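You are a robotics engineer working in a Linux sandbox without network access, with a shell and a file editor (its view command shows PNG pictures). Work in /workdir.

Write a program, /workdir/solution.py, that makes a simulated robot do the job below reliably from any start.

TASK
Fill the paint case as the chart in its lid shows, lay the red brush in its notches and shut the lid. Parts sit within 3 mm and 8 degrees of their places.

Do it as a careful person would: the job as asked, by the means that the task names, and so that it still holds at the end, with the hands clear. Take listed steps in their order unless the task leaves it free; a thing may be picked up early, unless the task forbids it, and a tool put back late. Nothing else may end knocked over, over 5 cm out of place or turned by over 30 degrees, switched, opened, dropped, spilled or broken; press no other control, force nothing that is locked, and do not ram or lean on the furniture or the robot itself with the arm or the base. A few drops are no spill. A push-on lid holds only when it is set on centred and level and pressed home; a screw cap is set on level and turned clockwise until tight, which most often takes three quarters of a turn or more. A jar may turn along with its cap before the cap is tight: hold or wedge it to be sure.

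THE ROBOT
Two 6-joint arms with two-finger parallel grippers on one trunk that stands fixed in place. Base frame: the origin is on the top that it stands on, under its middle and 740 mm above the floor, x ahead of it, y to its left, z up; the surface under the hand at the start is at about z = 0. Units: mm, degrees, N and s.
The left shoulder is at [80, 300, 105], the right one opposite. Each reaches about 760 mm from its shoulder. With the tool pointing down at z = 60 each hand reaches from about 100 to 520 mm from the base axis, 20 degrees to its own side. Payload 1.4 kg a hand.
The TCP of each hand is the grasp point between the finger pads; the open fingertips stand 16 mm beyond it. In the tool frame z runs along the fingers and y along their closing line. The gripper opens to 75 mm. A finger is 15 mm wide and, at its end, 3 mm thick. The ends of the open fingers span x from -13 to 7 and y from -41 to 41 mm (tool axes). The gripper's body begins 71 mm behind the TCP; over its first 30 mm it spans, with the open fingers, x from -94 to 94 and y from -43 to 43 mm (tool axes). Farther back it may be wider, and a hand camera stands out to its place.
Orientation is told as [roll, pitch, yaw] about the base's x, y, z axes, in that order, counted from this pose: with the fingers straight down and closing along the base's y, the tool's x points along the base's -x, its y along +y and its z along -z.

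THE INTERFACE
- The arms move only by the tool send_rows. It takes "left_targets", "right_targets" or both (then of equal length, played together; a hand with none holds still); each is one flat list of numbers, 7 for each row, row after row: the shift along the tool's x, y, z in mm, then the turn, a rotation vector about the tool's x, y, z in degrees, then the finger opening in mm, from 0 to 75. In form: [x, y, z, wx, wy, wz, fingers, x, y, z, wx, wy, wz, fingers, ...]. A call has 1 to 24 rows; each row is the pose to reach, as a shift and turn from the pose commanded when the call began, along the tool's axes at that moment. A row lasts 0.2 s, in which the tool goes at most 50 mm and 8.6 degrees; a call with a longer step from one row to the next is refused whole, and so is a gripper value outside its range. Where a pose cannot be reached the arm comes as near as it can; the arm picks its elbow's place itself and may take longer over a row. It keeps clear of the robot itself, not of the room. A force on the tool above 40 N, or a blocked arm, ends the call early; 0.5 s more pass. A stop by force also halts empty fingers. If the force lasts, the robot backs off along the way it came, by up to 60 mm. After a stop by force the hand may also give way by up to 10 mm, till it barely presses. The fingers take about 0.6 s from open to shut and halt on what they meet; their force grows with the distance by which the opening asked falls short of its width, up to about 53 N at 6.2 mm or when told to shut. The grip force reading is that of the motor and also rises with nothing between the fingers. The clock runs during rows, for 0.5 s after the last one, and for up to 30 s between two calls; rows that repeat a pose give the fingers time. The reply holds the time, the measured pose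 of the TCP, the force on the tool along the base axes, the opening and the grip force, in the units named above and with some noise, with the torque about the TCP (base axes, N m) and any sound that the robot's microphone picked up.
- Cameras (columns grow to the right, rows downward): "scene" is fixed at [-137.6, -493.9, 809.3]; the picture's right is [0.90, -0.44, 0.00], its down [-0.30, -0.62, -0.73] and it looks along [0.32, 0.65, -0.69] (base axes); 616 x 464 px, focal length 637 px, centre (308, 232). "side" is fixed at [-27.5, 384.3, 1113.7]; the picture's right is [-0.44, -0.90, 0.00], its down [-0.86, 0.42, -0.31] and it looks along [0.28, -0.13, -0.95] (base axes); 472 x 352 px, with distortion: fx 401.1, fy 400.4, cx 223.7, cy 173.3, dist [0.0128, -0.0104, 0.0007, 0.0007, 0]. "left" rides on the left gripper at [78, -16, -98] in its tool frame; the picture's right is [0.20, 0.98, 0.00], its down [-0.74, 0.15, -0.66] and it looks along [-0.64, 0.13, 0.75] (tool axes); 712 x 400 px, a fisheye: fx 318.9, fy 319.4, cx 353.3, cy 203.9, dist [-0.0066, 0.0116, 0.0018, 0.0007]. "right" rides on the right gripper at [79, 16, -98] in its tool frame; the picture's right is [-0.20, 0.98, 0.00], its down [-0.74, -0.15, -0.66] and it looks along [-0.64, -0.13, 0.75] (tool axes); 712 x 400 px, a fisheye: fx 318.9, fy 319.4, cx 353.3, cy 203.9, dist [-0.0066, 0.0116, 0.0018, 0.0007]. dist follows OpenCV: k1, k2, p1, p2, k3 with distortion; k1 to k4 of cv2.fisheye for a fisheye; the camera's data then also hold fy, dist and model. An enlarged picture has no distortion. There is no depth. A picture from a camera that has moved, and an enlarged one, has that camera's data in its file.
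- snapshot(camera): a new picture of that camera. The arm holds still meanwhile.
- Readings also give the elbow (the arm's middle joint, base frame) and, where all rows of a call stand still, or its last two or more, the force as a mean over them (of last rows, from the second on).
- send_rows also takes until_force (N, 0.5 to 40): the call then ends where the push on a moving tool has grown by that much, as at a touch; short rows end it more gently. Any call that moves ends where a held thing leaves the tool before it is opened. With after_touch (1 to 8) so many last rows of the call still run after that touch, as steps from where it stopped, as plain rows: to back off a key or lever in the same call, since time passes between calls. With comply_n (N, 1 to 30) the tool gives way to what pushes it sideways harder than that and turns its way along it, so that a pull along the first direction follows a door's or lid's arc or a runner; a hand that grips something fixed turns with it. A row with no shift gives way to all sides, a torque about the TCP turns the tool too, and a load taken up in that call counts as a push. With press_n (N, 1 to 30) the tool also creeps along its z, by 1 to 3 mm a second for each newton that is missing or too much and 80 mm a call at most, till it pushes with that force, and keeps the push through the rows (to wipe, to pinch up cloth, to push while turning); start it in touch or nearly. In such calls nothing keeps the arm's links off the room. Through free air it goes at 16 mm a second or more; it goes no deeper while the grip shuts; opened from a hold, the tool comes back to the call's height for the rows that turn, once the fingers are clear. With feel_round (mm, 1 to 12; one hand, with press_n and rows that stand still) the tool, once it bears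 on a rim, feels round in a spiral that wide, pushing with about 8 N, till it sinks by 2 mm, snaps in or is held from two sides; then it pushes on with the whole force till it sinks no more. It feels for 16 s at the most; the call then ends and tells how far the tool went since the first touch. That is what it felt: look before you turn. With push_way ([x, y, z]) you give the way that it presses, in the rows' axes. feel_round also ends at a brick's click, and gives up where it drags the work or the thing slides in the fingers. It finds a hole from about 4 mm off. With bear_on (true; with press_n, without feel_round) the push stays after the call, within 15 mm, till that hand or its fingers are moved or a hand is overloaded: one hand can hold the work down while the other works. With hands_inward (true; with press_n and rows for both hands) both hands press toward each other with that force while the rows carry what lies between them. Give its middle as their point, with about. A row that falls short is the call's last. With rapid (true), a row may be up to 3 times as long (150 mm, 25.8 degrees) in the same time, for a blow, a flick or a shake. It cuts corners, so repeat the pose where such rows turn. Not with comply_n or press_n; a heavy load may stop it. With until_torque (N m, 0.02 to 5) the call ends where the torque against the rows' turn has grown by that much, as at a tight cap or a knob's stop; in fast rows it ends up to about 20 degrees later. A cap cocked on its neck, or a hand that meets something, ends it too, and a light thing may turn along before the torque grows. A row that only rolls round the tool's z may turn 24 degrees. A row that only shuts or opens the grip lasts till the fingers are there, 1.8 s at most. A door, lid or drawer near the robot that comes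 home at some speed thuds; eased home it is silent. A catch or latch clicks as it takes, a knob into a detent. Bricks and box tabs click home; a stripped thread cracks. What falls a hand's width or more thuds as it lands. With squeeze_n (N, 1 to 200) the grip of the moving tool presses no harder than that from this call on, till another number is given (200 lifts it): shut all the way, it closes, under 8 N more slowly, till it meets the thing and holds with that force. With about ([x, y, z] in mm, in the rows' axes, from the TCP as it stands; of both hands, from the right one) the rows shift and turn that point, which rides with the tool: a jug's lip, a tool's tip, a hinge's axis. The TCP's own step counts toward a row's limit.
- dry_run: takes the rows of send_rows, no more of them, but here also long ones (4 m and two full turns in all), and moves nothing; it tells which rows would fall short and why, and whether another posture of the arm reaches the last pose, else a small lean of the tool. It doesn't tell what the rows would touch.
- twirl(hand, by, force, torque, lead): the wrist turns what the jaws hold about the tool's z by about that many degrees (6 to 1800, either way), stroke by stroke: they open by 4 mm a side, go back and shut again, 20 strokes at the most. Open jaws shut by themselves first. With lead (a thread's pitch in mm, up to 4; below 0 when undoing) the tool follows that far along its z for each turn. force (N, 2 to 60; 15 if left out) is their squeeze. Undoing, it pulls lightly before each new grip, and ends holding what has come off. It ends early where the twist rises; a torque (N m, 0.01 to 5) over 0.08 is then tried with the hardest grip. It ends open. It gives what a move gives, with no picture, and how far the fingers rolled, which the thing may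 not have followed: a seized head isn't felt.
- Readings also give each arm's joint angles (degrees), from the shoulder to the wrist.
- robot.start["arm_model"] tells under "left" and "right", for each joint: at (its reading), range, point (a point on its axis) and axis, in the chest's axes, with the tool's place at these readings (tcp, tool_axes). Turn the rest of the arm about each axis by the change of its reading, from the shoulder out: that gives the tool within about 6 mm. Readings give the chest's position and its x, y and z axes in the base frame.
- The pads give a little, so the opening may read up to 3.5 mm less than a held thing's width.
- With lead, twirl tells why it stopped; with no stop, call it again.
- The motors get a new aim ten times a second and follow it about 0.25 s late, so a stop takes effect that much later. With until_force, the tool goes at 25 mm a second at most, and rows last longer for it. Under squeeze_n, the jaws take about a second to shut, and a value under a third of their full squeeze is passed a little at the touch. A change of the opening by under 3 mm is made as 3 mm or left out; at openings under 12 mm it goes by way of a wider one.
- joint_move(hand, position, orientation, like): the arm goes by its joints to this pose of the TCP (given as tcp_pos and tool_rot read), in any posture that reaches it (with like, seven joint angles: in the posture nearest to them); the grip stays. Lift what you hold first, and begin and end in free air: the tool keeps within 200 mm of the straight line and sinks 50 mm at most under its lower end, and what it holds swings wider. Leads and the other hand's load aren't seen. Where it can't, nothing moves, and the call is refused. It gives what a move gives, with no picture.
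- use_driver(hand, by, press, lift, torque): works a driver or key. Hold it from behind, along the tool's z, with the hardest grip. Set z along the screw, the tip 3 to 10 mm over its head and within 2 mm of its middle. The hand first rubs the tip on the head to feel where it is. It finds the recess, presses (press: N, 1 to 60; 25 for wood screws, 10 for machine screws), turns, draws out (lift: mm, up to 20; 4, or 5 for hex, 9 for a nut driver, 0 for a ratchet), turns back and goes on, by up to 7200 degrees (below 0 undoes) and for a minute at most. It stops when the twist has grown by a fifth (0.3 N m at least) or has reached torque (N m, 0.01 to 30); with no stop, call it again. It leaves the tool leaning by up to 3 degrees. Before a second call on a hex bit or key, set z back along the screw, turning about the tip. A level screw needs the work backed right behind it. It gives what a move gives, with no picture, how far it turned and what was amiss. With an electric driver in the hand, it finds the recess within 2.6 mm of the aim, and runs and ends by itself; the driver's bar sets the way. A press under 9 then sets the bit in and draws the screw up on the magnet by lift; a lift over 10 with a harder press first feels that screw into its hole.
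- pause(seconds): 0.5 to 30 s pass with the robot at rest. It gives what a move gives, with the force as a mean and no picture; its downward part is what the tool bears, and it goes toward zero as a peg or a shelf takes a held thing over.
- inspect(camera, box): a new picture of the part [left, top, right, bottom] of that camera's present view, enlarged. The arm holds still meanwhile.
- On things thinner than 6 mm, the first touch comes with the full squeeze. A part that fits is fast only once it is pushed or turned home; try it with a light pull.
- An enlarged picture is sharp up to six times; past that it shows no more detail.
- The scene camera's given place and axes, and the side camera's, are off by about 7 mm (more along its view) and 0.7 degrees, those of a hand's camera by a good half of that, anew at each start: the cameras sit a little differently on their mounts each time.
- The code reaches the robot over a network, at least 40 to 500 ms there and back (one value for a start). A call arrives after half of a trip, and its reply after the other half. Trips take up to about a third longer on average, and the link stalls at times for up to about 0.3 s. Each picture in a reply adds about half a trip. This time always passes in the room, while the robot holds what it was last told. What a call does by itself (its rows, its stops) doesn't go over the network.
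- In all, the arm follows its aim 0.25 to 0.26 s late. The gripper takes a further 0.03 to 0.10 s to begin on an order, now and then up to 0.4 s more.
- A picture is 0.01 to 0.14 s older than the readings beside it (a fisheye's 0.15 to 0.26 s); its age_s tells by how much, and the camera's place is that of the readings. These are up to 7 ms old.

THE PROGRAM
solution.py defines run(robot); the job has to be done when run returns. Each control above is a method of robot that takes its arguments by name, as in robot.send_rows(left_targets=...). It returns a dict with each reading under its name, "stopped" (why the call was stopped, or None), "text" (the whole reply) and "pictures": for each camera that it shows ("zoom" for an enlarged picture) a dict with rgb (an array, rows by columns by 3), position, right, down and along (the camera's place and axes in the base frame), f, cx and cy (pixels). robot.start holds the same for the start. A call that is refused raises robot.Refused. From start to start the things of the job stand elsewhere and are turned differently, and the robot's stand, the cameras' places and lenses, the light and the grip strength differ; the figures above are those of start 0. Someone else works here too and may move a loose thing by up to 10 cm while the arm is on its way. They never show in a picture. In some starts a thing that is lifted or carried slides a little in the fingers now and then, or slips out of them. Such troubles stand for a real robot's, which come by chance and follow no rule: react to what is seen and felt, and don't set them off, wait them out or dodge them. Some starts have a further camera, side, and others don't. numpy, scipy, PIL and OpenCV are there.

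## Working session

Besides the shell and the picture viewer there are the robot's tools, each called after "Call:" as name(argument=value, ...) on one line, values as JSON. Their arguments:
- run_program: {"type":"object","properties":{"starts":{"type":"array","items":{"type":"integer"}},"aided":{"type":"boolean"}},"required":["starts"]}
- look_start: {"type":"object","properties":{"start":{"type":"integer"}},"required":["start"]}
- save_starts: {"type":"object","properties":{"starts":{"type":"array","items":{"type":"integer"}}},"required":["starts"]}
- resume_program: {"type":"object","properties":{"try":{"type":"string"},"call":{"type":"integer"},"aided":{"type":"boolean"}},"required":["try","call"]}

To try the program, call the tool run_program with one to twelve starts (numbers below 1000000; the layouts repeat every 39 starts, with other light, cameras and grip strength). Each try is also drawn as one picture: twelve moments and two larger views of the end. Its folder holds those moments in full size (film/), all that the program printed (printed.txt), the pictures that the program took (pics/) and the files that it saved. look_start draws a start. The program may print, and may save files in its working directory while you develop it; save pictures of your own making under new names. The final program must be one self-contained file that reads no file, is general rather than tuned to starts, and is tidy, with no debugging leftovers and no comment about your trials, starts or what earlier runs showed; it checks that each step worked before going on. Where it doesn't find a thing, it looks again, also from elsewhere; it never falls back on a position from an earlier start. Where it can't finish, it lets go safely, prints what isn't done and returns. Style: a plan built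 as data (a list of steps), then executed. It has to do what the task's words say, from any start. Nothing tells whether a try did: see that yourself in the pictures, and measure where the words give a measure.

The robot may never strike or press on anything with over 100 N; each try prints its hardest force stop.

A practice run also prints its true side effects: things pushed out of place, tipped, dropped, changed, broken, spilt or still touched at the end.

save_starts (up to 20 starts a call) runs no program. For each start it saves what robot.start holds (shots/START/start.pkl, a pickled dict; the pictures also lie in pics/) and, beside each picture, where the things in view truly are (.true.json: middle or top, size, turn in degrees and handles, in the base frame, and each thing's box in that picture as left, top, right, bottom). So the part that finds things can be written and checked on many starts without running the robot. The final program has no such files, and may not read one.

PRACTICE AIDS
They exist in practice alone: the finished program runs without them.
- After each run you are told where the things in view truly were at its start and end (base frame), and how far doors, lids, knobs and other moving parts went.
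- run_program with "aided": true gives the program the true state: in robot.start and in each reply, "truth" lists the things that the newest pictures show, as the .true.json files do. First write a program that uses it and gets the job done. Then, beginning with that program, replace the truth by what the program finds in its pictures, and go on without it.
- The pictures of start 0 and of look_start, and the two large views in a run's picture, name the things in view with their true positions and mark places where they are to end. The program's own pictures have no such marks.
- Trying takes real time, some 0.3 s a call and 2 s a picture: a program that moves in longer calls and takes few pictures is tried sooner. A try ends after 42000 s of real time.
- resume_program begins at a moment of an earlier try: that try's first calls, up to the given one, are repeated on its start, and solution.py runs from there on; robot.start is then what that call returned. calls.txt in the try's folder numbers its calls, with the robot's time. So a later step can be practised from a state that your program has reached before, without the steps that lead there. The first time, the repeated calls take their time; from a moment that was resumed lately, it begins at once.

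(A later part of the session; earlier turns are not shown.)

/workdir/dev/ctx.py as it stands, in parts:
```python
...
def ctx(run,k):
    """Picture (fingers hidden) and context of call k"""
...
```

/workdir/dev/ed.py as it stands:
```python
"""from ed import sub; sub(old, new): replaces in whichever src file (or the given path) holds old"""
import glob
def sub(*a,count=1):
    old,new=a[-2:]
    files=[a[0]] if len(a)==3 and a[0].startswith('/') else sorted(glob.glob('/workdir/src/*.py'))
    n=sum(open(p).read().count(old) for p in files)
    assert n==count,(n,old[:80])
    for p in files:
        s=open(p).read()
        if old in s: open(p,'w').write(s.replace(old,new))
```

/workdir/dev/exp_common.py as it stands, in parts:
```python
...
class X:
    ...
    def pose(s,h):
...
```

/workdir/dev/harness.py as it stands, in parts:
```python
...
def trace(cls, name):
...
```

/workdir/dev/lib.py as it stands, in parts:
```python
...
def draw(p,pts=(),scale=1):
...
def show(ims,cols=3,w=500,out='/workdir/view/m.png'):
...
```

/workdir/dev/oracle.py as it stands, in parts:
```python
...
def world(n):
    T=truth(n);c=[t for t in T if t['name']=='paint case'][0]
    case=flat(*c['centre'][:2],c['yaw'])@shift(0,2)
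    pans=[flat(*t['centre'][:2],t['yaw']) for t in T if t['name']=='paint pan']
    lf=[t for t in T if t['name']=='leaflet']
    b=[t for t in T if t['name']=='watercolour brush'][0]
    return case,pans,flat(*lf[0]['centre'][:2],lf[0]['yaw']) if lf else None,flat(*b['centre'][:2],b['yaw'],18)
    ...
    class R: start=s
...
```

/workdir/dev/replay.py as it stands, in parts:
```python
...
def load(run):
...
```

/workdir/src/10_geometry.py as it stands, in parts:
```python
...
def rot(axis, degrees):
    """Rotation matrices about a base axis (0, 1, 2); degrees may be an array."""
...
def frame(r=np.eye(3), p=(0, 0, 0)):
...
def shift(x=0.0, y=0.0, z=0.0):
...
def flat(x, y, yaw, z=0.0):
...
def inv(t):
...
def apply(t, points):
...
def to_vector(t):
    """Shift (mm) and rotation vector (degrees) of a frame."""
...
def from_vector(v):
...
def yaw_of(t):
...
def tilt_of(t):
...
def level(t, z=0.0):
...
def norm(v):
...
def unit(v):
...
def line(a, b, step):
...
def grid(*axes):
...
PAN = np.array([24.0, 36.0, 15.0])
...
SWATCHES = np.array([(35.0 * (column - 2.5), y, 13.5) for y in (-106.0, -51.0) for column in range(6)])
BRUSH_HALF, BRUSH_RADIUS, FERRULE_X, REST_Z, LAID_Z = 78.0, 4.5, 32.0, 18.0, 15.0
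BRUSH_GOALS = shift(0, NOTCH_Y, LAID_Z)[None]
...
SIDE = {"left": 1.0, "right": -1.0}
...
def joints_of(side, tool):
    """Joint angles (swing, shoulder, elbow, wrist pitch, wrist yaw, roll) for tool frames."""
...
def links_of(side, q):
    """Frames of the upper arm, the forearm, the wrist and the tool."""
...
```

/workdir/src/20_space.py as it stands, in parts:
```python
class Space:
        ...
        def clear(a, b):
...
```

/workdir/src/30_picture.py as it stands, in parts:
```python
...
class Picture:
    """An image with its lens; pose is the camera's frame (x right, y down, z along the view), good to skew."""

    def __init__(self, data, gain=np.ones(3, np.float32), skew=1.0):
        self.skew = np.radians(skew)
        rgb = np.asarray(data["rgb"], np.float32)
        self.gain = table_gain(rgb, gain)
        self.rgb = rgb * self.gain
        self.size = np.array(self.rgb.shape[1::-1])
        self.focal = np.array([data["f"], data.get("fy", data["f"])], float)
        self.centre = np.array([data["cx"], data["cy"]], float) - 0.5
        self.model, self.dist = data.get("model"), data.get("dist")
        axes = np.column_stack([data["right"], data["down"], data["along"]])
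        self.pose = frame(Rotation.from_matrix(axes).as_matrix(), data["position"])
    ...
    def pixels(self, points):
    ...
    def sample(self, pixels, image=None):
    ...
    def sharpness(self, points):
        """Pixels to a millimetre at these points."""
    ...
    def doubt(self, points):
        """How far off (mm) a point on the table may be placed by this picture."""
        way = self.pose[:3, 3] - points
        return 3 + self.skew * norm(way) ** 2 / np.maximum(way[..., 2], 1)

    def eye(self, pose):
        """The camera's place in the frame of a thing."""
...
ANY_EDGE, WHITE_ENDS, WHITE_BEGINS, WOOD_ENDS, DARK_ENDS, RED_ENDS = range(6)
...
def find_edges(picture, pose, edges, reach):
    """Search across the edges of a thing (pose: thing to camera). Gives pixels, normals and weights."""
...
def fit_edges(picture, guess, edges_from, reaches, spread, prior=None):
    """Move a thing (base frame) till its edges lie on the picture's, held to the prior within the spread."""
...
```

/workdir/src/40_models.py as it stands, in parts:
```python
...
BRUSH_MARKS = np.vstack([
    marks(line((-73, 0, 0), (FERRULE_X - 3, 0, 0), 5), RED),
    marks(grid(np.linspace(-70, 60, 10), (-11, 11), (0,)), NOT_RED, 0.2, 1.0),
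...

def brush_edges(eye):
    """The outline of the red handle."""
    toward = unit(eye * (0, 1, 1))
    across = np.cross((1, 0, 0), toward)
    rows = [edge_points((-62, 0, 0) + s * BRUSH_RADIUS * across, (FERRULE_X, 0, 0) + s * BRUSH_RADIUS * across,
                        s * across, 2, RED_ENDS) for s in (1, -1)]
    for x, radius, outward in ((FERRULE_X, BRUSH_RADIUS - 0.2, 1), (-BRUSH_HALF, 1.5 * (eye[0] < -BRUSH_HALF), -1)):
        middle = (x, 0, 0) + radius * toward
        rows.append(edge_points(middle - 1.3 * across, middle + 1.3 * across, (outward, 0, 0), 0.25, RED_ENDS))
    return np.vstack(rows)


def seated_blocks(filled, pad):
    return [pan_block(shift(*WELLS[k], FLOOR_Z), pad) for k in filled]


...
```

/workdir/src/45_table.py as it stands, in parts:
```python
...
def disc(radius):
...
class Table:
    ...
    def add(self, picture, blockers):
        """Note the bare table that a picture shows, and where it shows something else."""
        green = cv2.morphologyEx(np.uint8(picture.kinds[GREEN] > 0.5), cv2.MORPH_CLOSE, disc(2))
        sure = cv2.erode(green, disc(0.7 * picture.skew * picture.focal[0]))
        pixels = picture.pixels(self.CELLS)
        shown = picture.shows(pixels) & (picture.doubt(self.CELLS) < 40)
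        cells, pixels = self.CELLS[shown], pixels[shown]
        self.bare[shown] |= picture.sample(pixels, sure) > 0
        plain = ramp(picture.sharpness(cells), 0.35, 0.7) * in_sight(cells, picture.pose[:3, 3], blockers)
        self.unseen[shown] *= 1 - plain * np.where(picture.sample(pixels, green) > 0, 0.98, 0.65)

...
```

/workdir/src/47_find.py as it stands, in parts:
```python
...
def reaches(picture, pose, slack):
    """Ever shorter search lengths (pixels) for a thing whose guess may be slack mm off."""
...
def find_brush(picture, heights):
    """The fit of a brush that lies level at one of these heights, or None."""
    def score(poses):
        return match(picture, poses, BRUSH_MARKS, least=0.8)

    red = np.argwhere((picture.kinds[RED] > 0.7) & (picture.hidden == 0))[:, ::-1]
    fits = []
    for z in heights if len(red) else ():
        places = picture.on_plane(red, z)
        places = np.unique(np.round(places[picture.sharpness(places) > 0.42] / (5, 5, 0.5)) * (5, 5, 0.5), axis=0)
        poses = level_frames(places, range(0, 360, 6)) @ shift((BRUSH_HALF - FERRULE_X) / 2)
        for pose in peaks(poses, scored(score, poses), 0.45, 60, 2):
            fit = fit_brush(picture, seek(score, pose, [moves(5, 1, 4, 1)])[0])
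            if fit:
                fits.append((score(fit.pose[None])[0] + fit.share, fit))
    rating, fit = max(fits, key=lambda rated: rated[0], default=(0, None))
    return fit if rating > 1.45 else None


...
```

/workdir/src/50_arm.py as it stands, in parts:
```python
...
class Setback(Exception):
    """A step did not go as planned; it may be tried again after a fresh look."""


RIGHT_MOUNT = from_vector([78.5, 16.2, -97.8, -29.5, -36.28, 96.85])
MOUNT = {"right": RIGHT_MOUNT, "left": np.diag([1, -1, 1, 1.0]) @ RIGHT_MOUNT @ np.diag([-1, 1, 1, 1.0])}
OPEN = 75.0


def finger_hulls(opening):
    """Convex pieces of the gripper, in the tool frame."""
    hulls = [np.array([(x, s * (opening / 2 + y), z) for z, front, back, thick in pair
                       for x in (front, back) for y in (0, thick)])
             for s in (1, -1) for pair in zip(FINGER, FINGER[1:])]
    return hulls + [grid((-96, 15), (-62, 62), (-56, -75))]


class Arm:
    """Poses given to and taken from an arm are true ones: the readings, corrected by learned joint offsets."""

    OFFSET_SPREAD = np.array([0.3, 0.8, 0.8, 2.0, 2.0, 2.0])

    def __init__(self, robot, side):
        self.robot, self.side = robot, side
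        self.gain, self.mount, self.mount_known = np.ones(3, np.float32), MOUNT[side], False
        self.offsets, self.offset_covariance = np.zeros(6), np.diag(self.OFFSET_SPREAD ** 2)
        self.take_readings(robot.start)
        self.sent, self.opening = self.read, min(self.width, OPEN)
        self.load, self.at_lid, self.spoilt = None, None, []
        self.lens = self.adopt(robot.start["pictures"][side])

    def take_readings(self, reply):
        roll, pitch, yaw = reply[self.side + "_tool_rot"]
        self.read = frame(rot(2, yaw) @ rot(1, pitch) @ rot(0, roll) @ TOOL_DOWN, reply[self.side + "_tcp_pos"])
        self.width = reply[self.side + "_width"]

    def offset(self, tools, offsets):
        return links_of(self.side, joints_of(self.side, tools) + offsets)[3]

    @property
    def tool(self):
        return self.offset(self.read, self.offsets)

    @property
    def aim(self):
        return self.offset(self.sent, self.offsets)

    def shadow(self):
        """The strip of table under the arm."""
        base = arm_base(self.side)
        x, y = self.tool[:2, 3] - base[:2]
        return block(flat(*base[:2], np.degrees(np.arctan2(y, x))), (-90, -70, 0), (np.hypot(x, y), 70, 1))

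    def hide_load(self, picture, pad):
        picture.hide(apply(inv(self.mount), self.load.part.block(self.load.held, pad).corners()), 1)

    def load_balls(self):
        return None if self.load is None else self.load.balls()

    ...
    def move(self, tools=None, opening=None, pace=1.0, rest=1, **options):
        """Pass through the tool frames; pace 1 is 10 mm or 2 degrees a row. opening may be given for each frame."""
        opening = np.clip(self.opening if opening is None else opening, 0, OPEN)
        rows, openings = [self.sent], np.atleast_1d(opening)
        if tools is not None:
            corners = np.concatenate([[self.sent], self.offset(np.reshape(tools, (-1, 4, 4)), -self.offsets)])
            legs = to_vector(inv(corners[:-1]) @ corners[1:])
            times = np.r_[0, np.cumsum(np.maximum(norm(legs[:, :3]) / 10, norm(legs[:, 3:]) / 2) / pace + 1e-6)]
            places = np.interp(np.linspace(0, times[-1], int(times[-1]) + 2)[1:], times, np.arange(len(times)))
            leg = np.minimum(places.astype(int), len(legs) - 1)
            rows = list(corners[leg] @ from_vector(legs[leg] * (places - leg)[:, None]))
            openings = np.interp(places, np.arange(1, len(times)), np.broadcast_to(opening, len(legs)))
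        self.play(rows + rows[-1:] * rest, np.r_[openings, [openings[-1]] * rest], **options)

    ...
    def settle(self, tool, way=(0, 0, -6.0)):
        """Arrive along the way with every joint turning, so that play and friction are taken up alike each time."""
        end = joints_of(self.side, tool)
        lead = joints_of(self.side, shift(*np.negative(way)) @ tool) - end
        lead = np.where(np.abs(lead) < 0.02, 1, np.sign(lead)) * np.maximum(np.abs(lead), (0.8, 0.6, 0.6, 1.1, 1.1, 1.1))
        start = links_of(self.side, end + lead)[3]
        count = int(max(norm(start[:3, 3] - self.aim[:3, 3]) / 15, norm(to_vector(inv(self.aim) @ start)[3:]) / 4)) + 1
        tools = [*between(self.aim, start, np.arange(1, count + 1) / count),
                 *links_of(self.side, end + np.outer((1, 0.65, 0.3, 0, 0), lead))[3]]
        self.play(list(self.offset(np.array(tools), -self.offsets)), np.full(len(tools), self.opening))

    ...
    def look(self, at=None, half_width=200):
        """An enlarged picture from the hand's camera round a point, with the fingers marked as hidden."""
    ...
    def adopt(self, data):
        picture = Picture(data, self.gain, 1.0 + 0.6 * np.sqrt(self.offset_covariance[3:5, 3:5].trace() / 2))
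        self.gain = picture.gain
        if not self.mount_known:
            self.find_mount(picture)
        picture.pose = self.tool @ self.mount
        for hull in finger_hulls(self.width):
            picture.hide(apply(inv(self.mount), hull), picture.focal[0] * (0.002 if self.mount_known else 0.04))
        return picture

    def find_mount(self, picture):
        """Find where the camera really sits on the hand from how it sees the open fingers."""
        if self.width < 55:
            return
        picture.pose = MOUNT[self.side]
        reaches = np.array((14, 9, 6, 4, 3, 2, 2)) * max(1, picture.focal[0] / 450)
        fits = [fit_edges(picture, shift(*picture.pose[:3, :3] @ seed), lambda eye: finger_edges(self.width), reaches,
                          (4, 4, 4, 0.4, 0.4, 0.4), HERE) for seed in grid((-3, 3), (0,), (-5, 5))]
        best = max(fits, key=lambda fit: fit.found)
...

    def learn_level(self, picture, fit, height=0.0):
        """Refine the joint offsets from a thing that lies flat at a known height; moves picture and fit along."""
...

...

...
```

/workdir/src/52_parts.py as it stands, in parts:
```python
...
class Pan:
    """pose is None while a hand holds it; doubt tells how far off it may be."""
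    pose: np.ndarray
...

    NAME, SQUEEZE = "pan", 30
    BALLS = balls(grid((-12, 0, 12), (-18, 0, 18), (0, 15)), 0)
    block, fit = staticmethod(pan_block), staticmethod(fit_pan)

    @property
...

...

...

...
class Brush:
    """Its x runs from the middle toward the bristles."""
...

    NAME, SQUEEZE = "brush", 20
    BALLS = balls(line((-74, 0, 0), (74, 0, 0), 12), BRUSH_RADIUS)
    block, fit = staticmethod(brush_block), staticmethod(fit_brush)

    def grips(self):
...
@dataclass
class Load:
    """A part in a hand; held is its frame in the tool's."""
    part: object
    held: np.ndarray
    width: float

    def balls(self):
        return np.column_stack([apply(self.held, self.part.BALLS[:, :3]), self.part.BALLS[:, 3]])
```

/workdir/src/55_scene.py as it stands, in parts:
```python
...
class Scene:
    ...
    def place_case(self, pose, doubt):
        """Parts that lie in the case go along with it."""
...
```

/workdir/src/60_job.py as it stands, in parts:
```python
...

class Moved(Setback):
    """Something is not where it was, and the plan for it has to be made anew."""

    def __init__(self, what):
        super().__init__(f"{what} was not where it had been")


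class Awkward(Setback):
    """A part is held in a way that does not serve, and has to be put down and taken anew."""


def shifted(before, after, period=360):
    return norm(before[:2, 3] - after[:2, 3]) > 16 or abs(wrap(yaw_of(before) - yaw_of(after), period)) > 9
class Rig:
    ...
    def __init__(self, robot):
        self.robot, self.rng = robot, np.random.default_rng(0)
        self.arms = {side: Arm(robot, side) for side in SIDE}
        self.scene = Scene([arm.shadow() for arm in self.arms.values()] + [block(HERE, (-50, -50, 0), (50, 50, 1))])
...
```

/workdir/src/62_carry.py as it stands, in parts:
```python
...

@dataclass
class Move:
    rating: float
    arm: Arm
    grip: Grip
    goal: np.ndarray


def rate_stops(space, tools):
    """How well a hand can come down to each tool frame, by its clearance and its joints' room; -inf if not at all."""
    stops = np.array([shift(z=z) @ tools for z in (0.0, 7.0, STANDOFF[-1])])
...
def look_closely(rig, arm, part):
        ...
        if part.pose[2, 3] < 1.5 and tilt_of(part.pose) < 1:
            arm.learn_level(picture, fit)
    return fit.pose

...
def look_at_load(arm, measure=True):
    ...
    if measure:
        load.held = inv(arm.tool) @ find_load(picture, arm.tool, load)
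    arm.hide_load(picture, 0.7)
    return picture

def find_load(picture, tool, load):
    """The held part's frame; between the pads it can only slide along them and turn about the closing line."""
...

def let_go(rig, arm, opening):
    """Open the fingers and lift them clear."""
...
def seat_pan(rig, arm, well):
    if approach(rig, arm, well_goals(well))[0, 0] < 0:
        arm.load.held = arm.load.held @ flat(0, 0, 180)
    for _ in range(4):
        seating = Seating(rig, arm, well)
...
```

```bash
cd /workdir
sed -i 's/@shift(0,2)/@shift(0,-2)/' dev/oracle.py
cd dev; python - <<'EOF'
from ed import sub
sub('''class Arm:
    """Poses given to and taken from an arm are true ones: the readings, corrected by learned joint offsets."""

    OFFSET_SPREAD = np.array([0.3, 0.8, 0.8, 2.0, 2.0, 2.0])

    def __init__(self, robot, side):
        self.robot, self.side = robot, side
        self.gain, self.mount, self.mount_known = np.ones(3, np.float32), MOUNT[side], False
        self.offsets, self.offset_covariance = np.zeros(6), np.diag(self.OFFSET_SPREAD ** 2)
        self.take_readings(robot.start)
''','''def offset_by(side, tools, offsets):
    return links_of(side, joints_of(side, tools) + offsets)[3]


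class Reckoning:
    """A Kalman filter for both arms' joint offsets and for the case's x, y and yaw, which tie the two together."""

    SLOTS = {"left": slice(0, 6), "right": slice(6, 12)}
    SPREAD = np.r_[np.tile((2.0, 1.3, 1.3, 2.3, 2.0, 2.0), 2), 0, 0, 0]
    DRIFT, UNKNOWN = np.r_[np.zeros(12), 0.7, 0.7, 0.2], np.r_[np.zeros(12), 300, 300, 60]
    NOISE = np.array([1.8, 1.8, 0.7, 0.25, 0.25, 0.3])

    def __init__(self):
        self.state, self.covariance = np.zeros(15), np.diag(self.SPREAD ** 2 + self.UNKNOWN ** 2)
        self.sighted = set()

    def learn(self, side, read, in_tool, fit_covariance, is_case):
        """Take in a thing that lies flat on the table, as a hand at the reading saw it."""
        slot, rows = self.SLOTS[side], slice(0, 6) if is_case else slice(2, 5)
        seen = offset_by(side, read, self.state[slot]) @ in_tool

        def faults(state):
            meant = frame(rot(2, state[..., 14]), state[..., 12:] * (1, 1, 0)) if is_case else level(seen)
            return to_vector(inv(meant) @ offset_by(side, read, state[..., slot]) @ in_tool)[..., rows]

        def update(state, covariance, limit):
            fault = faults(state)
            slopes = (faults(state + 0.1 * np.eye(15)) - fault).T / 0.1
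            spread = slopes @ covariance @ slopes.T + (9 * fit_covariance + np.diag(self.NOISE ** 2))[rows, rows]
            if fault @ np.linalg.solve(spread, fault) > limit:
                return False
            gain = covariance @ slopes.T @ np.linalg.inv(spread)
            self.state, self.covariance = state - gain @ fault, covariance - gain @ slopes @ covariance
            return True

        wander = self.DRIFT.copy()
        wander[slot] = 0.05 * self.SPREAD[slot]
        covariance = self.covariance + np.diag(wander ** 2)
        if not is_case:
            update(self.state, covariance, 60)
        elif not (self.sighted and update(self.state, covariance, 30)):
            # The case has been moved, perhaps a while ago, so what it has taught is doubted again.
            self.sighted.clear()
            update(np.r_[self.state[:12], seen[:2, 3], yaw_of(seen)],
                   covariance + np.diag((0.3 * self.SPREAD) ** 2 + self.UNKNOWN ** 2), 60)
        self.sighted |= {side} if is_case else set()


class Arm:
    """Poses given to and taken from an arm are true ones: the readings, corrected by learned joint offsets."""

    def __init__(self, robot, side, reckoning):
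        self.robot, self.side, self.reckoning = robot, side, reckoning
        self.gain, self.mount, self.mount_known = np.ones(3, np.float32), MOUNT[side], False
        self.take_readings(robot.start)
''')
sub('''    def offset(self, tools, offsets):
        return links_of(self.side, joints_of(self.side, tools) + offsets)[3]

    @property
    def tool(self):
        return self.offset(self.read, self.offsets)

    @property
    def aim(self):
        return self.offset(self.sent, self.offsets)
''','''    @property
    def offsets(self):
        return self.reckoning.state[Reckoning.SLOTS[self.side]]

    @property
    def tool(self):
        return offset_by(self.side, self.read, self.offsets)

    @property
    def aim(self):
        return offset_by(self.side, self.sent, self.offsets)
''')
sub("self.offset(np.reshape(tools, (-1, 4, 4)), -self.offsets)","offset_by(self.side, np.reshape(tools, (-1, 4, 4)), -self.offsets)")
sub("self.offset(np.array(tools), -self.offsets)","offset_by(self.side, np.array(tools), -self.offsets)")
sub('''        picture = Picture(data, self.gain, 1.0 + 0.6 * np.sqrt(self.offset_covariance[3:5, 3:5].trace() / 2))
        self.gain = picture.gain
        if not self.mount_known:
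            self.find_mount(picture)
        picture.pose = self.tool @ self.mount
''','''        picture = Picture(data, self.gain)
        self.gain = picture.gain
        if not self.mount_known:
            self.find_mount(picture)
        self.place(picture)
''')
sub('''    def find_mount(self, picture):''','''    def place(self, picture):
        """Give a picture the camera's present pose, and how far that may be off."""
        picture.pose, slot = self.tool @ self.mount, Reckoning.SLOTS[self.side]
        nudged = offset_by(self.side, self.read, self.offsets + 0.1 * np.eye(6)) @ self.mount
        slopes = to_vector(inv(picture.pose) @ nudged).T / 0.1
        spread = np.sqrt(np.diag(slopes @ self.reckoning.covariance[slot, slot] @ slopes.T))
        picture.slack, picture.skew = 0.6 * norm(spread[:3]), np.radians(0.8 + 0.35 * norm(spread[3:]))

    def find_mount(self, picture):''')
s=open('/workdir/src/50_arm.py').read()
s=s[:s.index('    def learn_level(')]+'''    def learn(self, picture, fit, is_case):
        """Refine the joint offsets from a thing that lies flat on the table; moves picture and fit along."""
        in_tool = inv(self.tool) @ fit.pose
        self.reckoning.learn(self.side, self.read, in_tool, fit.covariance, is_case)
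        self.place(picture)
        fit.pose = self.tool @ in_tool
'''
open('/workdir/src/50_arm.py','w').write(s)
sub('''        if arm:
            arm.learn_level(picture, fit)''','''        if arm:
            arm.learn(picture, fit, is_case=True)''')
sub('''            arm.learn_level(picture, fit)
    return fit.pose''','''            arm.learn(picture, fit, is_case=False)
    return fit.pose''')
sub('''    arm.learn_level(picture, fit)
    scene.place_case''','''    arm.learn(picture, fit, is_case=True)
    scene.place_case''')
sub('''        self.arms = {side: Arm(robot, side) for side in SIDE}''','''        self.reckoning = Reckoning()
        self.arms = {side: Arm(robot, side, self.reckoning) for side in SIDE}''')
sub('''    """An image with its lens; pose is the camera's frame (x right, y down, z along the view), good to skew."""

    def __init__(self, data, gain=np.ones(3, np.float32), skew=1.0):
        self.skew = np.radians(skew)
''','''    """An image with its lens.

    pose is the camera's frame (x right, y down, z along the view), good to slack (mm) and skew (radians).
    """

    def __init__(self, data, gain=np.ones(3, np.float32)):
        self.slack, self.skew = 0.0, np.radians(1.0)
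''')
sub("return 3 + self.skew * norm(way) ** 2","return 3 + self.slack + self.skew * norm(way) ** 2")
sub('''        self.bare[shown] |= picture.sample(pixels, sure) > 0
''','''        bare = np.zeros(self.bare.shape, np.uint8)
        bare[shown] = picture.sample(pixels, sure)
        self.bare |= cv2.erode(bare, disc(picture.slack / self.STEP)) > 0
''')
EOF
cat > t10.py <<'EOF'
from lib import *
for run in sys.argv[1:]:
    OBS,CTX=pickle.load(open('/tmp/rec_%s.pkl'%run,'rb')); R=Reckoning(); E=[]; last=None
    for n,o in enumerate(OBS):
        is_case=o['caller']!='look_closely'; side=o['side']; slot=R.SLOTS[side]
        before=offset_by(side,o['read'],R.state[slot])@o['in_tool']; ref=R.state[12:].copy(); had=set(R.sighted)
        R.learn(side,o['read'],o['in_tool'],o['cov'],is_case)
        after=offset_by(side,o['read'],R.state[slot])@o['in_tool']
        if is_case:
            t=[t for t in o['truth'] if t['name']=='paint case']
            if not t: continue
            T=flat(*t[0]['centre'][:2],t[0]['yaw'])@shift(0,-2)
            e=to_vector(inv(T)@after); b=to_vector(inv(T)@before); jump=norm(before[:2,3]-last[:2,3]) if last is not None else 0; last=after
            E.append(np.r_[e,b,jump]); reset=len(had)>len(R.sighted)
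            if n<10 or reset or jump>8: print(o['k'],side,o['caller'],'RESET'*reset,'jump %.0f'%jump,'err',e,np.round(R.state[slot],1))
    E=np.array(E); print(run,len(E),'after rms',np.sqrt((E[10:,:6]**2).mean(0)),'before',np.sqrt((E[10:,6:12]**2).mean(0)),'max jump',E[10:,12].max()); print(R.state,np.sqrt(np.diag(R.covariance)))
EOF
python t10.py 20_6 20_9
```

```text
23 right track_case  jump 0 err [-2.61 -1.07  0.25 -0.08 -0.05  1.01] [ 0.   0.1  0.4 -1.1 -1.2  0.1]
31 right track_case  jump 10 err [ 3.15  5.94 -0.01  0.08  0.09 -0.65] [-0.1 -0.1  0.5 -0.6 -1.9  1.6]
33 right track_case  jump 2 err [ 1.85  5.57  0.21 -0.    0.04 -0.24] [-0.1  0.   0.4 -0.6 -1.9  1.5]
34 right measure_case  jump 0 err [ 2.2   5.79  0.05 -0.05  0.06 -0.26] [-0.1  0.   0.4 -0.6 -1.9  1.4]
36 right measure_case  jump 0 err [ 2.1   5.59  0.08  0.06  0.09 -0.4 ] [-0.1  0.1  0.5 -0.6 -1.9  1.5]
38 right measure_case  jump 0 err [ 2.13  5.02  0.22  0.07  0.03 -0.45] [-0.1  0.1  0.5 -0.6 -1.9  1.4]
42 right measure_case  jump 0 err [ 2.27  4.53 -0.18  0.08  0.04 -0.4 ] [-0.1  0.1  0.5 -0.5 -1.9  1.5]
44 right measure_case  jump 1 err [ 2.79  5.18  0.27  0.   -0.02 -0.44] [-0.1  0.1  0.5 -0.5 -1.9  1.5]
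65 right track_case  jump 9 err [ 3.2   2.58 -0.07 -0.16 -0.26 -0.5 ] [-0.2  0.1  0.  -0.8 -1.7  1.7]
104 left track_case  jump 19 err [-0.36  0.64  0.11  0.53 -0.08  0.41] [ 2.4  0.6  0.1  1.9 -2.2 -0.3]
240 right track_case  jump 15 err [  5.27 -12.12   1.96  -1.63   0.6    2.66] [ 1.3 -0.   0.3 -0.6 -1.2  1.8]
247 right track_case  jump 14 err [-3.97 -3.85  0.27 -0.28  0.3   0.72] [ 1.2  0.   0.2 -0.5 -1.3  1.7]
20_6 205 after rms [3.55 3.11 0.58 0.36 0.21 1.1 ] before [3.83 3.37 1.23 0.41 0.3  1.11] max jump 18.519323997674725
[  2.64   0.07   1.24   2.3   -2.15  -0.42   1.42   0.33   0.13  -0.4   -1.66   1.44 338.04  18.45 -91.72] [0.29 0.27 0.29 0.27 0.22 0.31 0.25 0.24 0.32 0.24 0.2  0.27 1.7  1.77 0.39]
0 right track_case  jump 0 err [ 2.09  3.62  0.41 -0.12 -0.03  1.16] [ 0.  -0.2 -0.3 -1.6 -0.  -0. ]
17 right track_case  jump 5 err [-1.43 11.82  0.16 -0.13 -0.13 -0.62] [-0.1 -0.  -0.4 -1.8  0.2  1.4]
19 left track_case  jump 12 err [-3.65  8.78  0.07 -0.15  0.08 -0.05] [ 0.5  0.3 -0.  -1.   0.4 -0.3]
27 left track_case  jump 4 err [-3.8  10.16  0.39 -0.54 -0.06  0.19] [ 0.5  0.1  0.2 -0.7  0.   0. ]
29 left track_case  jump 3 err [-5.    7.98  0.22 -0.43  0.35 -0.09] [ 0.3  0.1  0.2 -0.7  0.1 -0.3]
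41 left track_case  jump 5 err [-3.27  8.39  0.09 -0.44 -0.08 -0.09] [ 0.6  0.   0.4 -1.   0.2  0.2]
43 left track_case  jump 1 err [-4.19  8.61 -0.5  -0.15 -0.1   0.  ] [ 0.6 -0.1  0.5 -1.1  0.2  0.2]
81 left track_case  jump 1 err [-5.18  8.87 -0.27 -0.11 -0.03  0.  ] [ 0.8 -0.2  0.6 -1.1  0.2  0.3]
449 right track_case  jump 9 err [ 0.69  5.17 -1.81  0.14 -1.01 -0.02] [ 0.4 -0.3  0.1 -2.2 -0.3  1.1]
20_9 254 after rms [4.49 8.45 0.47 0.17 0.18 0.36] before [4.54 8.41 1.04 0.26 0.24 0.37] max jump 8.636658726003672
[   0.63   -0.02    0.57   -1.18    0.74   -0.09    0.64   -0.14    0.05   -2.81    0.02    1.51  369.02 -106.86  -90.47] [0.21 0.22 0.34 0.24 0.17 0.33 0.97 0.3  0.38 0.3  0.22 0.38 3.59 5.29 1.04]
```

```bash
cd /workdir/dev; python - <<'EOF'
from lib import *
from replay import load
for run in ('20_6','20_9'):
    L=load(run); T=[r['truth'] for n,kw,r in L if r.get('truth') and len(r['truth'])>=13][-1]
    c=[t for t in T if t['name']=='paint case'][0]; print(c)
    C=flat(*c['centre'][:2],c['yaw'])
    for t in T:
        if t['name']!='paint case': print(t['name'],apply(inv(C),t['centre']),t['yaw'])
EOF
```

```text
{'name': 'paint case', 'centre': [340.0, 14.0, 9.0], 'size': [244.0, 164.0, 18.0], 'yaw': -93.0, 'tilt': 0, 'foot_top_z': [0.0, 18.0]}
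paint pan [-86.24  40.54  14.  ] -94.0
paint pan [-52.18  40.32  14.  ] 86.0
paint pan [-17.13  40.16  14.  ] 87.0
paint pan [18.93 40.05 14.  ] 87.0
paint pan [53.04 38.83 14.  ] -93.0
paint pan [88.04 39.66 14.  ] -93.0
paint pan [-87.3  -15.59  14.  ] -94.0
paint pan [-52.25 -15.76  14.  ] 86.0
paint pan [-17.19 -15.92  14.  ] -94.0
paint pan [ 17.87 -16.09  14.  ] 86.0
paint pan [ 51.98 -17.3   14.  ] 86.0
paint pan [ 87.98 -16.42  14.  ] -93.0
watercolour brush [  6.08 -58.76  15.  ] -94.0
brush rest [287.82  49.13  10.  ] -125.0
leaflet [-233.68  236.09  133.  ] -85.0
{'name': 'paint case', 'centre': [363.0, -112.0, 9.0], 'size': [244.0, 164.0, 18.0], 'yaw': -91.0, 'tilt': 0, 'foot_top_z': [0.0, 18.0]}
paint pan [-87.7   39.48  14.  ] -91.0
paint pan [-52.71  40.09  14.  ] -91.0
paint pan [-17.71  40.7   14.  ] -92.0
paint pan [17.3  40.31 14.  ] 88.0
paint pan [52.31 39.92 14.  ] 89.0
paint pan [87.32 39.53 14.  ] -91.0
paint pan [-88.72 -16.55  14.  ] -91.0
paint pan [-52.73 -15.92  14.  ] 89.0
paint pan [-17.74 -15.31  14.  ] -91.0
paint pan [ 17.28 -15.7   14.  ] 89.0
paint pan [ 50.29 -16.12  17.  ] 88.0
paint pan [ 114.14 -179.04    8.  ] 131.0
watercolour brush [228.51  29.99  18.  ] -83.0
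brush rest [228.51  29.99  10.  ] -83.0
leaflet [-316.97  224.5   133.  ] -89.0
```

```bash
cd /workdir/dev; python - <<'EOF'
from ed import sub
sub('''        if arm:
            arm.learn(picture, fit, is_case=True)
        doubt = picture.doubt(fit.pose[:3, 3])
        if self.case is None or doubt < self.case_doubt + 8 or norm(fit.pose[:2, 3] - self.case[:2, 3]) > 1.5 * doubt:
            self.place_case(fit.pose, doubt)
''','''        if arm:
            arm.learn(picture, fit, is_case=True)
        doubt = picture.doubt(fit.pose[:3, 3])
        if self.case is None or doubt < self.case_doubt + 8 or norm(fit.pose[:2, 3] - self.case[:2, 3]) > 1.5 * doubt:
            self.place_case(arm.reckoning.case if arm else fit.pose, doubt)
''')
sub('''    def learn(self, side, read, in_tool, fit_covariance, is_case):''','''    @property
    def case(self):
        return flat(*self.state[12:])

    def learn(self, side, read, in_tool, fit_covariance, is_case):''')
sub('''@dataclass
class Load:
    """A part in a hand; held is its frame in the tool's."""
    part: object
    held: np.ndarray
    width: float

    def balls(self):
        return np.column_stack([apply(self.held, self.part.BALLS[:, :3]), self.part.BALLS[:, 3]])
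''','''class Load:
    """A part in a hand. gripped is its frame in the tool's as the pads squared it, held that as last seen."""

    SLIPS = shift(z=12) @ from_vector(grid((0, -4, 4), (0,), (0, 4, 8), (0,), (0, -12, 12), (0,))) @ shift(z=-12)

    def __init__(self, part, seen, width):
        self.part, self.width = part, width
        self.closing = np.abs(seen[1, :3]) == np.abs(seen[1, :3]).max()
        axis = seen[:3, :3] @ self.closing
        square = Rotation.from_rotvec(np.cross(axis * np.sign(axis[1]), (0, 1, 0))).as_matrix()
        self.gripped = self.held = frame(square @ seen[:3, :3], seen[:3, 3])
        self.held[1, 3] -= apply(self.held, part.MIDDLE)[1]

    def balls(self):
        return np.column_stack([apply(self.held, self.part.BALLS[:, :3]), self.part.BALLS[:, 3]])

    def find(self, picture, tool):
        """See how the part sits now. Between the pads it can only slide along them and turn about the closing line."""
        def fit(guess, slide, turn):
            spread = np.r_[np.where(self.closing, 0.4, slide), np.where(self.closing, turn, 0.7)]
            return fit_edges(picture, tool @ guess, self.part.edges, reaches(picture, tool, 2.0), spread)

        best = fit(self.gripped, 0.7, 1.0)
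        if best.share < 0.8:
            slipped = max((fit(slip @ self.gripped, 3.0, 6.0) for slip in self.SLIPS), key=lambda f: f.found * f.share)
            dbg('  load %.2f/%d slipped %.2f/%d' % (best.share, best.shown, slipped.share, slipped.shown))  #D
            if slipped.found > 1.2 * best.found and slipped.share > 0.5:
                best, self.gripped = slipped, inv(tool) @ slipped.pose
        if best.share < 0.42:
            raise Awkward(f"the {self.part.NAME} is not seen in the hand")
        self.held = inv(tool) @ best.pose
''')
sub('''    NAME, SQUEEZE = "pan", 30
    BALLS = balls(grid((-12, 0, 12), (-18, 0, 18), (0, 15)), 0)
    block, fit = staticmethod(pan_block), staticmethod(fit_pan)
''','''    NAME, SQUEEZE, MIDDLE = "pan", 30, (0, 0, PAN[2] / 2)
    BALLS = balls(grid((-12, 0, 12), (-18, 0, 18), (0, 15)), 0)
    block, edges = staticmethod(pan_block), staticmethod(pan_edges)
''')
sub('''    NAME, SQUEEZE = "brush", 20
    BALLS = balls(line((-74, 0, 0), (74, 0, 0), 12), BRUSH_RADIUS)
    block, fit = staticmethod(brush_block), staticmethod(fit_brush)
''','''    NAME, SQUEEZE, MIDDLE = "brush", 20, (0, 0, 0)
    BALLS = balls(line((-74, 0, 0), (74, 0, 0), 12), BRUSH_RADIUS)
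    block, edges = staticmethod(brush_block), staticmethod(brush_edges)
''')
s=open('/workdir/src/62_carry.py').read()
a=s.index('def find_load('); b=s.index('def let_go(')
open('/workdir/src/62_carry.py','w').write(s[:a]+s[b:])
sub("        load.held = inv(arm.tool) @ find_load(picture, arm.tool, load)\n","        load.find(picture, arm.tool)\n")
sub('''        arm.load.held = arm.load.held @ flat(0, 0, 180)
''','''        arm.load.gripped = arm.load.gripped @ flat(0, 0, 180)
''')
# exceptions live together
sub('''class Moved(Setback):
    """Something is not where it was, and the plan for it has to be made anew."""

    def __init__(self, what):
        super().__init__(f"{what} was not where it had been")


class Awkward(Setback):
    """A part is held in a way that does not serve, and has to be put down and taken anew."""


''','')
sub('''    """A step did not go as planned; it may be tried again after a fresh look."""

''','''    """A step did not go as planned; it may be tried again after a fresh look."""


class Moved(Setback):
    """Something is not where it was, and the plan for it has to be made anew."""

    def __init__(self, what):
        super().__init__(f"{what} was not where it had been")


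class Awkward(Setback):
    """A part is held in a way that does not serve, and has to be put down and taken anew."""

''')
# brush model
s=open('/workdir/src/40_models.py').read()
a=s.index('def brush_edges('); b=s.index('def seated_blocks(')
s=s[:a]+'''def turned_outline(xs, radii, eye, kind):
    """Edges along the silhouette of a body that is round about its x."""
    toward, slopes = unit(eye * (0, 1, 1)), np.gradient(radii, xs)
    cosines = (radii + slopes * (eye[0] - xs)) / (eye @ toward)
    xs, radii, slopes, cosines = (values[np.abs(cosines) < 1, None] for values in (xs, radii, slopes, cosines))
    rows = []
    for side in (1, -1):
        radial = cosines * toward + side * np.sqrt(1 - cosines ** 2) * np.cross((1, 0, 0), toward)
        points, outward = xs * (1, 0, 0) + radii * radial, unit(radial - slopes * (1, 0, 0))
        rows.append(np.hstack([points, unit(np.cross(outward, eye - points)), outward, np.full_like(xs, kind)]))
    return np.vstack(rows)


def brush_edges(eye):
    """The outlines of the red handle with its round end and of the bristles, and the ferrule's two rims."""
    cap = np.radians(np.arange(-88, 0, 5))
    shaft = np.arange(BRUSH_END - BRUSH_HALF, FERRULE[0], 3)
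    rows = [turned_outline(np.r_[shaft[0] + BRUSH_END * np.sin(cap), shaft],
                           BRUSH_RADIUS * np.r_[np.cos(cap), np.ones(len(shaft))], eye, RED_ENDS),
            turned_outline(np.linspace(68, 76, 8), np.linspace(4.0, 1.2, 8), eye, ANY_EDGE)]
    for x, kind in zip(FERRULE, (RED_ENDS, WHITE_ENDS)):
        radial = rot(0, np.linspace(-45, 45, 12)) @ unit(eye * (0, 1, 1))
        rows.append(np.hstack([(x, 0, 0) + BRUSH_RADIUS * radial, np.cross((1, 0, 0), radial),
                               np.tile((1, 0, 0, kind), (len(radial), 1))]))
    return np.vstack(rows)


'''+s[b:]
s=s.replace("FERRULE_X - 3","FERRULE[0] - 3")
open('/workdir/src/40_models.py','w').write(s)
sub("BRUSH_HALF, BRUSH_RADIUS, FERRULE_X, REST_Z, LAID_Z = 78.0, 4.5, 32.0, 18.0, 15.0","BRUSH_HALF, BRUSH_RADIUS, BRUSH_END, FERRULE = 78.0, 4.5, 8.0, (30.0, 60.0)\nREST_Z, LAID_Z = 18.0, 15.0")
sub("(BRUSH_HALF - FERRULE_X) / 2","(BRUSH_HALF - FERRULE[0]) / 2")
EOF
cat > t11.py <<'EOF'
from ctx import *
dbg=lambda *a:print(*a,end=' ')
for run in sys.argv[1:]:
    L=load(run); C=pickle.load(open('/tmp/rec_%s.pkl'%run,'rb'))[1]; ld=None; n=0
    for k in sorted(C):
        c=C[k]
        if c['held'] is None: ld=None; continue
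        if ld is None:
            part=Brush(None,0) if c['width']<15 else Pan(None,0); ld=Load(part,c['held'].copy(),c['width']); g0=ld.gripped.copy(); n=0
            print('\n%s k%d w%.0f pitch %.0f squared'%(run,k,c['width'],180-tilt_of(g0)),to_vector(g0@inv(c['held']))[[1,3,5]],end='')
        if L[k][0]!='inspect' or n>=2: continue
        n+=1; p,c=ctx(run,k)
        try: ld.find(p,c['tool']); print(' |',(ld.held-g0)[:3,3],to_vector(ld.held@inv(g0))[3:],end='')
        except Setback as e: print(e,end='')
EOF
python t11.py 20_6 20_9
```

```text
20_6 k31 w35 pitch 20 squared [-1.3   0.4  -0.07] | [-0.03  0.03  0.13] [-0.08 -1.21 -0.17] | [ 0.32  0.13 -0.31] [-0.24 -0.65 -0.17]
20_6 k58 w23 pitch 10 squared [-1.2   0.14 -0.11] | [0.58 0.08 0.04] [-0.19  0.52 -0.04]
20_6 k74 w35 pitch 20 squared [-0.92  0.2  -0.02] | [-0.05  0.04 -0.08] [-0.19 -0.56 -0.14] | [ 0.13  0.2  -0.36] [-0.5 -0.4 -0.3]
20_6 k104 w35 pitch 10 squared [-0.43 -0.   -0.37] | [ 0.01 -0.01 -0.61] [ 0.03 -0.37 -0.21] | [ 0.08 -0.   -0.65] [-0.19 -0.22 -0.28]
20_6 k136 w35 pitch 10 squared [0.25 0.01 0.19] | [0.22 0.08 4.57] [ 0.   -1.97 -0.06] | [0.2  0.09 4.77] [-0.07 -1.55 -0.06]
20_6 k165 w35 pitch 20 squared [-1.04  0.26 -0.29] | [-0.09  0.08 -0.07] [-0.42  0.    0.04] | [ 0.34 -0.02 -0.61] [-0.14  0.16  0.04]
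20_6 k195 w35 pitch 10 squared [-0.78  0.25  0.  ] | [-0.03  0.07  0.1 ] [-0.11 -0.54  0.03] | [-0.02  0.08  0.33] [-0.12 -0.02 -0.04]
20_6 k219 w35 pitch 10 squared [-0.09  0.26  0.14] | [ 0.75 -0.06  1.05] [ 0.15 -2.29 -0.09] | [0.59 0.04 1.58] [-0.22 -1.8  -0.2 ]
20_6 k247 w23 pitch 10 squared [-1.12  0.06 -0.22] | [-0.54  0.19 -0.37] [-0.1  -0.05 -0.1 ] | [-0.51  0.17 -0.32] [-0.11  0.08 -0.15]
20_6 k272 w35 pitch 10 squared [-0.71  0.06  0.09] | [-0.36  0.01 -0.43] [ 0.14  0.09 -0.2 ] | [-0.39  0.07 -0.28] [-0.04  0.36 -0.23]
20_6 k296 w35 pitch 10 squared [0.22 0.16 0.08] | [-0.45 -0.09  1.87] [ 0.41 -1.75  0.18] | [-0.59  0.04  2.28] [ 0.11 -1.31  0.11]
20_6 k330 w23 pitch 10 squared [-1.2   0.29 -0.16] | [-0.75  0.05 -0.5 ] [-0.38  0.15 -0.41] | [-0.84  0.01 -0.55] [-0.25 -0.16 -0.53]
20_6 k358 w35 pitch 10 squared [ 0.05  0.12 -0.02] | [ 0.    0.06 -0.94] [0.11 0.16 0.02] | [-0.92  0.01  1.04] [-0.14  0.45 -0.01]
20_6 k512 w35 pitch 10 squared [-0.28  0.22 -0.01] | [-1.33  0.14  1.13] [-0.1  -1.21  0.53] | [-1.11  0.19  0.78] [-0.18 -1.46  0.4 ]
20_6 k551 w8 pitch 0 squared [1.32 0.02 0.14]the brush is not seen in the handthe brush is not seen in the hand
20_9 k64 w35 pitch 20 squared [ 0.75 -0.04 -0.02] | [ 0.26  0.19 -0.02] [-0.09 -0.41 -0.01]
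20_9 k94 w35 pitch 20 squared [-0.4   0.15 -0.2 ] | [-0.49  0.21  0.74] [-0.47 -1.14 -0.07] | [0.05 0.17 0.03] [-0.46 -0.4  -0.06]
20_9 k124 w35 pitch 10 squared [0.12 0.19 0.01] | [ 0.29  0.18 -0.26] [-0.34 -0.85  0.06] | [0.32 0.17 0.01] [-0.19 -0.14  0.17]
20_9 k181 w23 pitch 30 squared [-0.42 -0.04 -0.27] | [-0.4   0.25 -0.31] [-0.37  0.12 -0.11] | [-0.22  0.28 -0.5 ] [-0.36  0.15 -0.25]
20_9 k206 w35 pitch 10 squared [-1.09 -0.1  -0.25] | [-0.64  0.08  0.28] [ 0.13 -1.36 -0.01] | [-0.42  0.29 -0.64] [-0.46 -2.39  0.01]
20_9 k233 w35 pitch 10 squared [-0.97  0.5  -0.09] | [-0.    0.14 -0.03] [-0.42 -0.09  0.04] | [ 0.11  0.24 -0.23] [-0.68 -0.14 -0.03]
20_9 k257 w35 pitch 40 squared [-0.09  0.4   0.29] | [-0.06  0.01  0.11] [ 0.21 -0.04 -0.02] | [ 0.12  0.04 -0.09] [0.18 0.17 0.02]
20_9 k283 w35 pitch 10 squared [-1.01  0.09 -0.  ] | [ 0.18  0.11 -1.15] [-0.03  0.12  0.2 ] | [ 0.14  0.21 -0.77] [-0.28  0.76  0.17]
20_9 k314 w23 pitch 10 squared [ 0.74  0.   -0.28] | [ 0.77  0.26 -0.82] [-0.55 -0.24 -0.  ] | [ 0.85  0.33 -0.99] [-0.78 -0.33  0.03]
20_9 k343 w35 pitch 10 squared [ 0.24  0.4  -0.31] | [ 1.38  0.05 -1.33] [ 0.    0.1  -0.11] | [ 1.58  0.07 -1.46] [0.02 0.46 0.07]
20_9 k370 w35 pitch 10 squared [-0.27  0.06 -0.25] | [-0.94  0.14  0.3 ] [ 0.04 -0.55 -0.06] | [-0.82  0.14  0.21] [ 0.14 -0.17 -0.04]
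20_9 k395 w35 pitch 30 squared [ 0.13  0.05 -0.26] | [ 0.69  0.04 -0.77] [-0.12 -0.22  0.09] | [ 0.46  0.03 -0.43] [ 0.03 -0.18  0.07]
20_9 k456 w35 pitch 20 squared [-2.04  0.34 -0.29] | [-1.01  0.02  0.79] [-0.   -0.36  0.08] | [-0.64  0.08  0.13] [-0.22  0.05  0.07]
20_9 k526 w35 pitch 10 squared [-0.74  0.3   0.07] | [0.34 0.37 0.29] [-0.38  1.16  0.03] | [ 0.61 -0.21 -0.23] [-0.4   0.03  0.21]
20_9 k712 w35 pitch 20 squared [0.2  0.35 0.15] | [-0.   -0.04  0.75] [-0.05  5.28  0.01] | [-0.38  0.12  1.21] [-0.01  4.97  0.26]
```

```bash
cd /workdir/dev; awk -F'[][ ]' '{k=$2+0} (k>=538&&k<=566)' ../runs/020_start6/dbg.txt | cut -c1-150; cat t_find.py; cat > t12.py <<'EOF'
from ctx import *
ims=[]
for k,B in ((546,flat(404,-276,142,18)),(562,flat(281,11,-94,15))):
    p,c=ctx('20_6',k)
    f=None
    for z in (18,15,4.5):
        g=find_brush(p,(z,)); print(k,z,None if g is None else (to_vector(g.pose),round(g.share,2),g.found,np.sqrt(np.diag(g.covariance))))
        if g and (f is None or g.found>f.found): f=g
    e=brush_edges(p.eye(f.pose)); fd,nr,w=find_edges(p,inv(p.pose)@f.pose,e,4); at=p.pixels(apply(f.pose,e[:,:3])); miss=((fd-at)*nr).sum(1)/p.sharpness(apply(f.pose,e[:,:3]))
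    for lo,hi,kind in ((-80,-75,5),(-75,-70,5),(-70,-50,5),(-50,0,5),(0,29.9,5),(29.9,31,5),(59,61,1),(61,72,0),(72,80,0)):
        m=(e[:,0]>=lo)&(e[:,0]<hi)&(e[:,9]==kind)&(w>0.3); print('   ',lo,hi,m.sum(),np.median(miss[m]) if m.any() else '')
    ims.append(draw(p,[(apply(f.pose,e[:,:3]),(0,255,255))],1.3))
show(ims,2,900)
EOF
python t12.py
```

```text
[538 p221 t909]    lodged [ 1.5 -0.1  1.5  1.2  1.  -0.1]
[538 p221 t909]  = True
[538 p221 t909] attempt lay the brush in its notches
[538 p221 t909]  way_by_table brush(394 -276 4 y-125 t0) 
[538 p221 t909]  view
[540 p222 t912]   pic right case None pans 1 as 0 chart 12 brush (11, 0) [ 0.   0.3 -0.  -0.6 -1.6  1.2]
[540 p222 t912]   = True
[540 p222 t912]  way_by_table brush(385 -273 4 y-125 t0) 
[540 p222 t912]  view
[542 p223 t916]   pic right case None pans 1 as 0 chart 12 brush (7, 0) [ 0.   0.3 -0.  -0.6 -1.6  1.2]
[542 p223 t916]   = True
[542 p223 t916]  pick brush(381 -278 18 y-125 t0) Move(21.4 right w9 (1 -0 10 y-0 t0) ->(285 17 15 y-93 t0))
[542 p223 t916]   travel right (381 -279 88 y-125 t0) 25.0 
[544 p224 t921]   pic right case ('0.86', (5, 0)) pans 1 as 0 chart 12 brush (16, 0) [ 0.   0.3 -0.1 -0.6 -1.5  1.2]
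[546 p225 t924]   close [ 6.   1.8 -2.7  0.  -0.5 -0.5] [ 0.   0.3 -0.1 -0.6 -1.5  1.2]
[549 p225 t930]  lay_in_notches right
[549 p225 t930]   travel right (284 16 60 y-93 t0) True
[551 p226 t934]    pic right case ('0.90', (3, 0)) pans 1 as 0 chart 12 brush None [ 0.   0.3 -0.1 -0.6 -1.6  1.2]
[553 p227 t937]   pic right case ('0.93', (2, 0)) pans 1 as 0 chart 12 brush None [ 0.   0.3 -0.1 -0.6 -1.6  1.2]
[554 p228 t937]   brush off [ 8.   0.4 37.9  0.4 -1.2  0.3] held [ 7.7 -1.9  8.2]
[556 p229 t941]   brush off [-2.2 -3.5 12.2 -0.2  2.5 -0.4] held [ 6.  -2.2 10.2]
[558 p230 t943]   brush off [-0.8  1.3  5.9 -0.4  0.4  0. ] held [ 5.3 -2.6 12.9]
[559 p230 t945]   let_go right 21.0 
[562 p231 t948]   !! Setback the brush is not seen in its notches
[562 p231 t948]  steady left 
[562 p231 t948]  steady right
[564 p232 t950]   pic right case ('0.87', (3, 0)) pans 1 as 0 chart 12 brush (8, 0) [ 0.   0.3 -0.1 -0.5 -1.6  1.2]
[564 p232 t950]  way_by_table brush(289 15 4 y-94 t0) 
[564 p232 t950]  view
[566 p233 t956]   pic right case ('0.80', (2, 0)) pans 1 as 0 chart 12 brush (53, -179) [ 0.   0.4 -0.  -0.5 -1.7  1.3]
[566 p233 t956]   = True
[566 p233 t956]  way_by_table brush(299 62 4 y87 t0) 
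[566 p233 t956]  view
from lib import *
from summ import truth
class A: pass
tot=0;cols=[];chart=[]
for n in map(int,sys.argv[1:]):
    s=pickle.load(open(f'/workdir/shots/{n}/start.pkl','rb'));T=truth(n);sc=Scene();t0=time.time();txt=''
    for cam in ('scene','side'):
        if cam not in s['pictures']: continue
        p=Picture(s['pictures'][cam])
        for h in SIDE: p.hide_balls(*arm_balls(h,joints_of(h,rpose(s,h)),75))
        sc.take_in(p);txt+=' %s:%s,%d'%(cam,sc.case is not None,len(sc.pans))
    P=np.array([t['centre'][:2] for t in T if t['name']=='paint pan']);e=[norm(P-q.pose[:2,3]).min() for q in sc.pans]
    c=[t for t in T if t['name']=='paint case'][0];b=[t for t in T if t['name']=='watercolour brush'][0]
    er=lambda X,t:None if X is None else (int(norm(X[:2,3]-t['centre'][:2])),int(wrap(yaw_of(X)-t['yaw'])))
    print(n,txt,'case',er(sc.case,c),'brush',er(sc.brush,b),'pans',np.round(sorted(e)[::-1][:4]),'chart',sum(map(bool,sc.swatches)),'as',len(sc.assignment()),'%.1fs'%(time.time()-t0))
    cols+=[(n,q.colour) for q,x in zip(sc.pans,e) if x<30];chart+=[(n,k,best_colour(r)) for k,r in enumerate(sc.swatches) if r]
pickle.dump((cols,chart),open('cols.pkl','wb'))
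546 18 (array([ 376.48, -279.07,   17.81,   -0.19,   -0.1 , -124.52]), np.float32(0.74), np.float32(83.48477), array([0.07, 0.09, 0.28, 0.1 , 0.25, 0.09]))
546 15 (array([ 376.5 , -279.07,   17.73,   -0.18,   -0.09, -124.53]), np.float32(0.75), np.float32(84.48585), array([0.07, 0.09, 0.29, 0.1 , 0.25, 0.09]))
546 4.5 None
    -80 -75 3 0.045719849031844846
    -75 -70 8 0.015284823449058026
    -70 -50 7 0.16019395450236143
    -50 0 34 -0.32416212184421256
    0 29.9 18 -0.5960608921715926
    29.9 31 12 -0.03927250561224837
    59 61 12 0.0060791499646035245
    61 72 8 -0.25456833491880937
    72 80 8 0.2214761707702672
562 18 None
562 15 (array([285.85,  10.02,  16.89,   0.42,   0.39, -92.5 ]), np.float32(0.71), np.float32(72.67572), array([0.12, 0.13, 0.55, 0.1 , 0.55, 0.14]))
562 4.5 None
    -80 -75 0 
    -75 -70 6 0.0191973233556733
    -70 -50 7 0.048488782506791936
    -50 0 28 -0.23540512780009173
    0 29.9 20 -0.031611329249239234
    29.9 31 12 -0.06215066691903502
    59 61 12 0.15151630121017046
    61 72 8 -0.5409285428657569
    72 80 8 -0.04852679152521446
```

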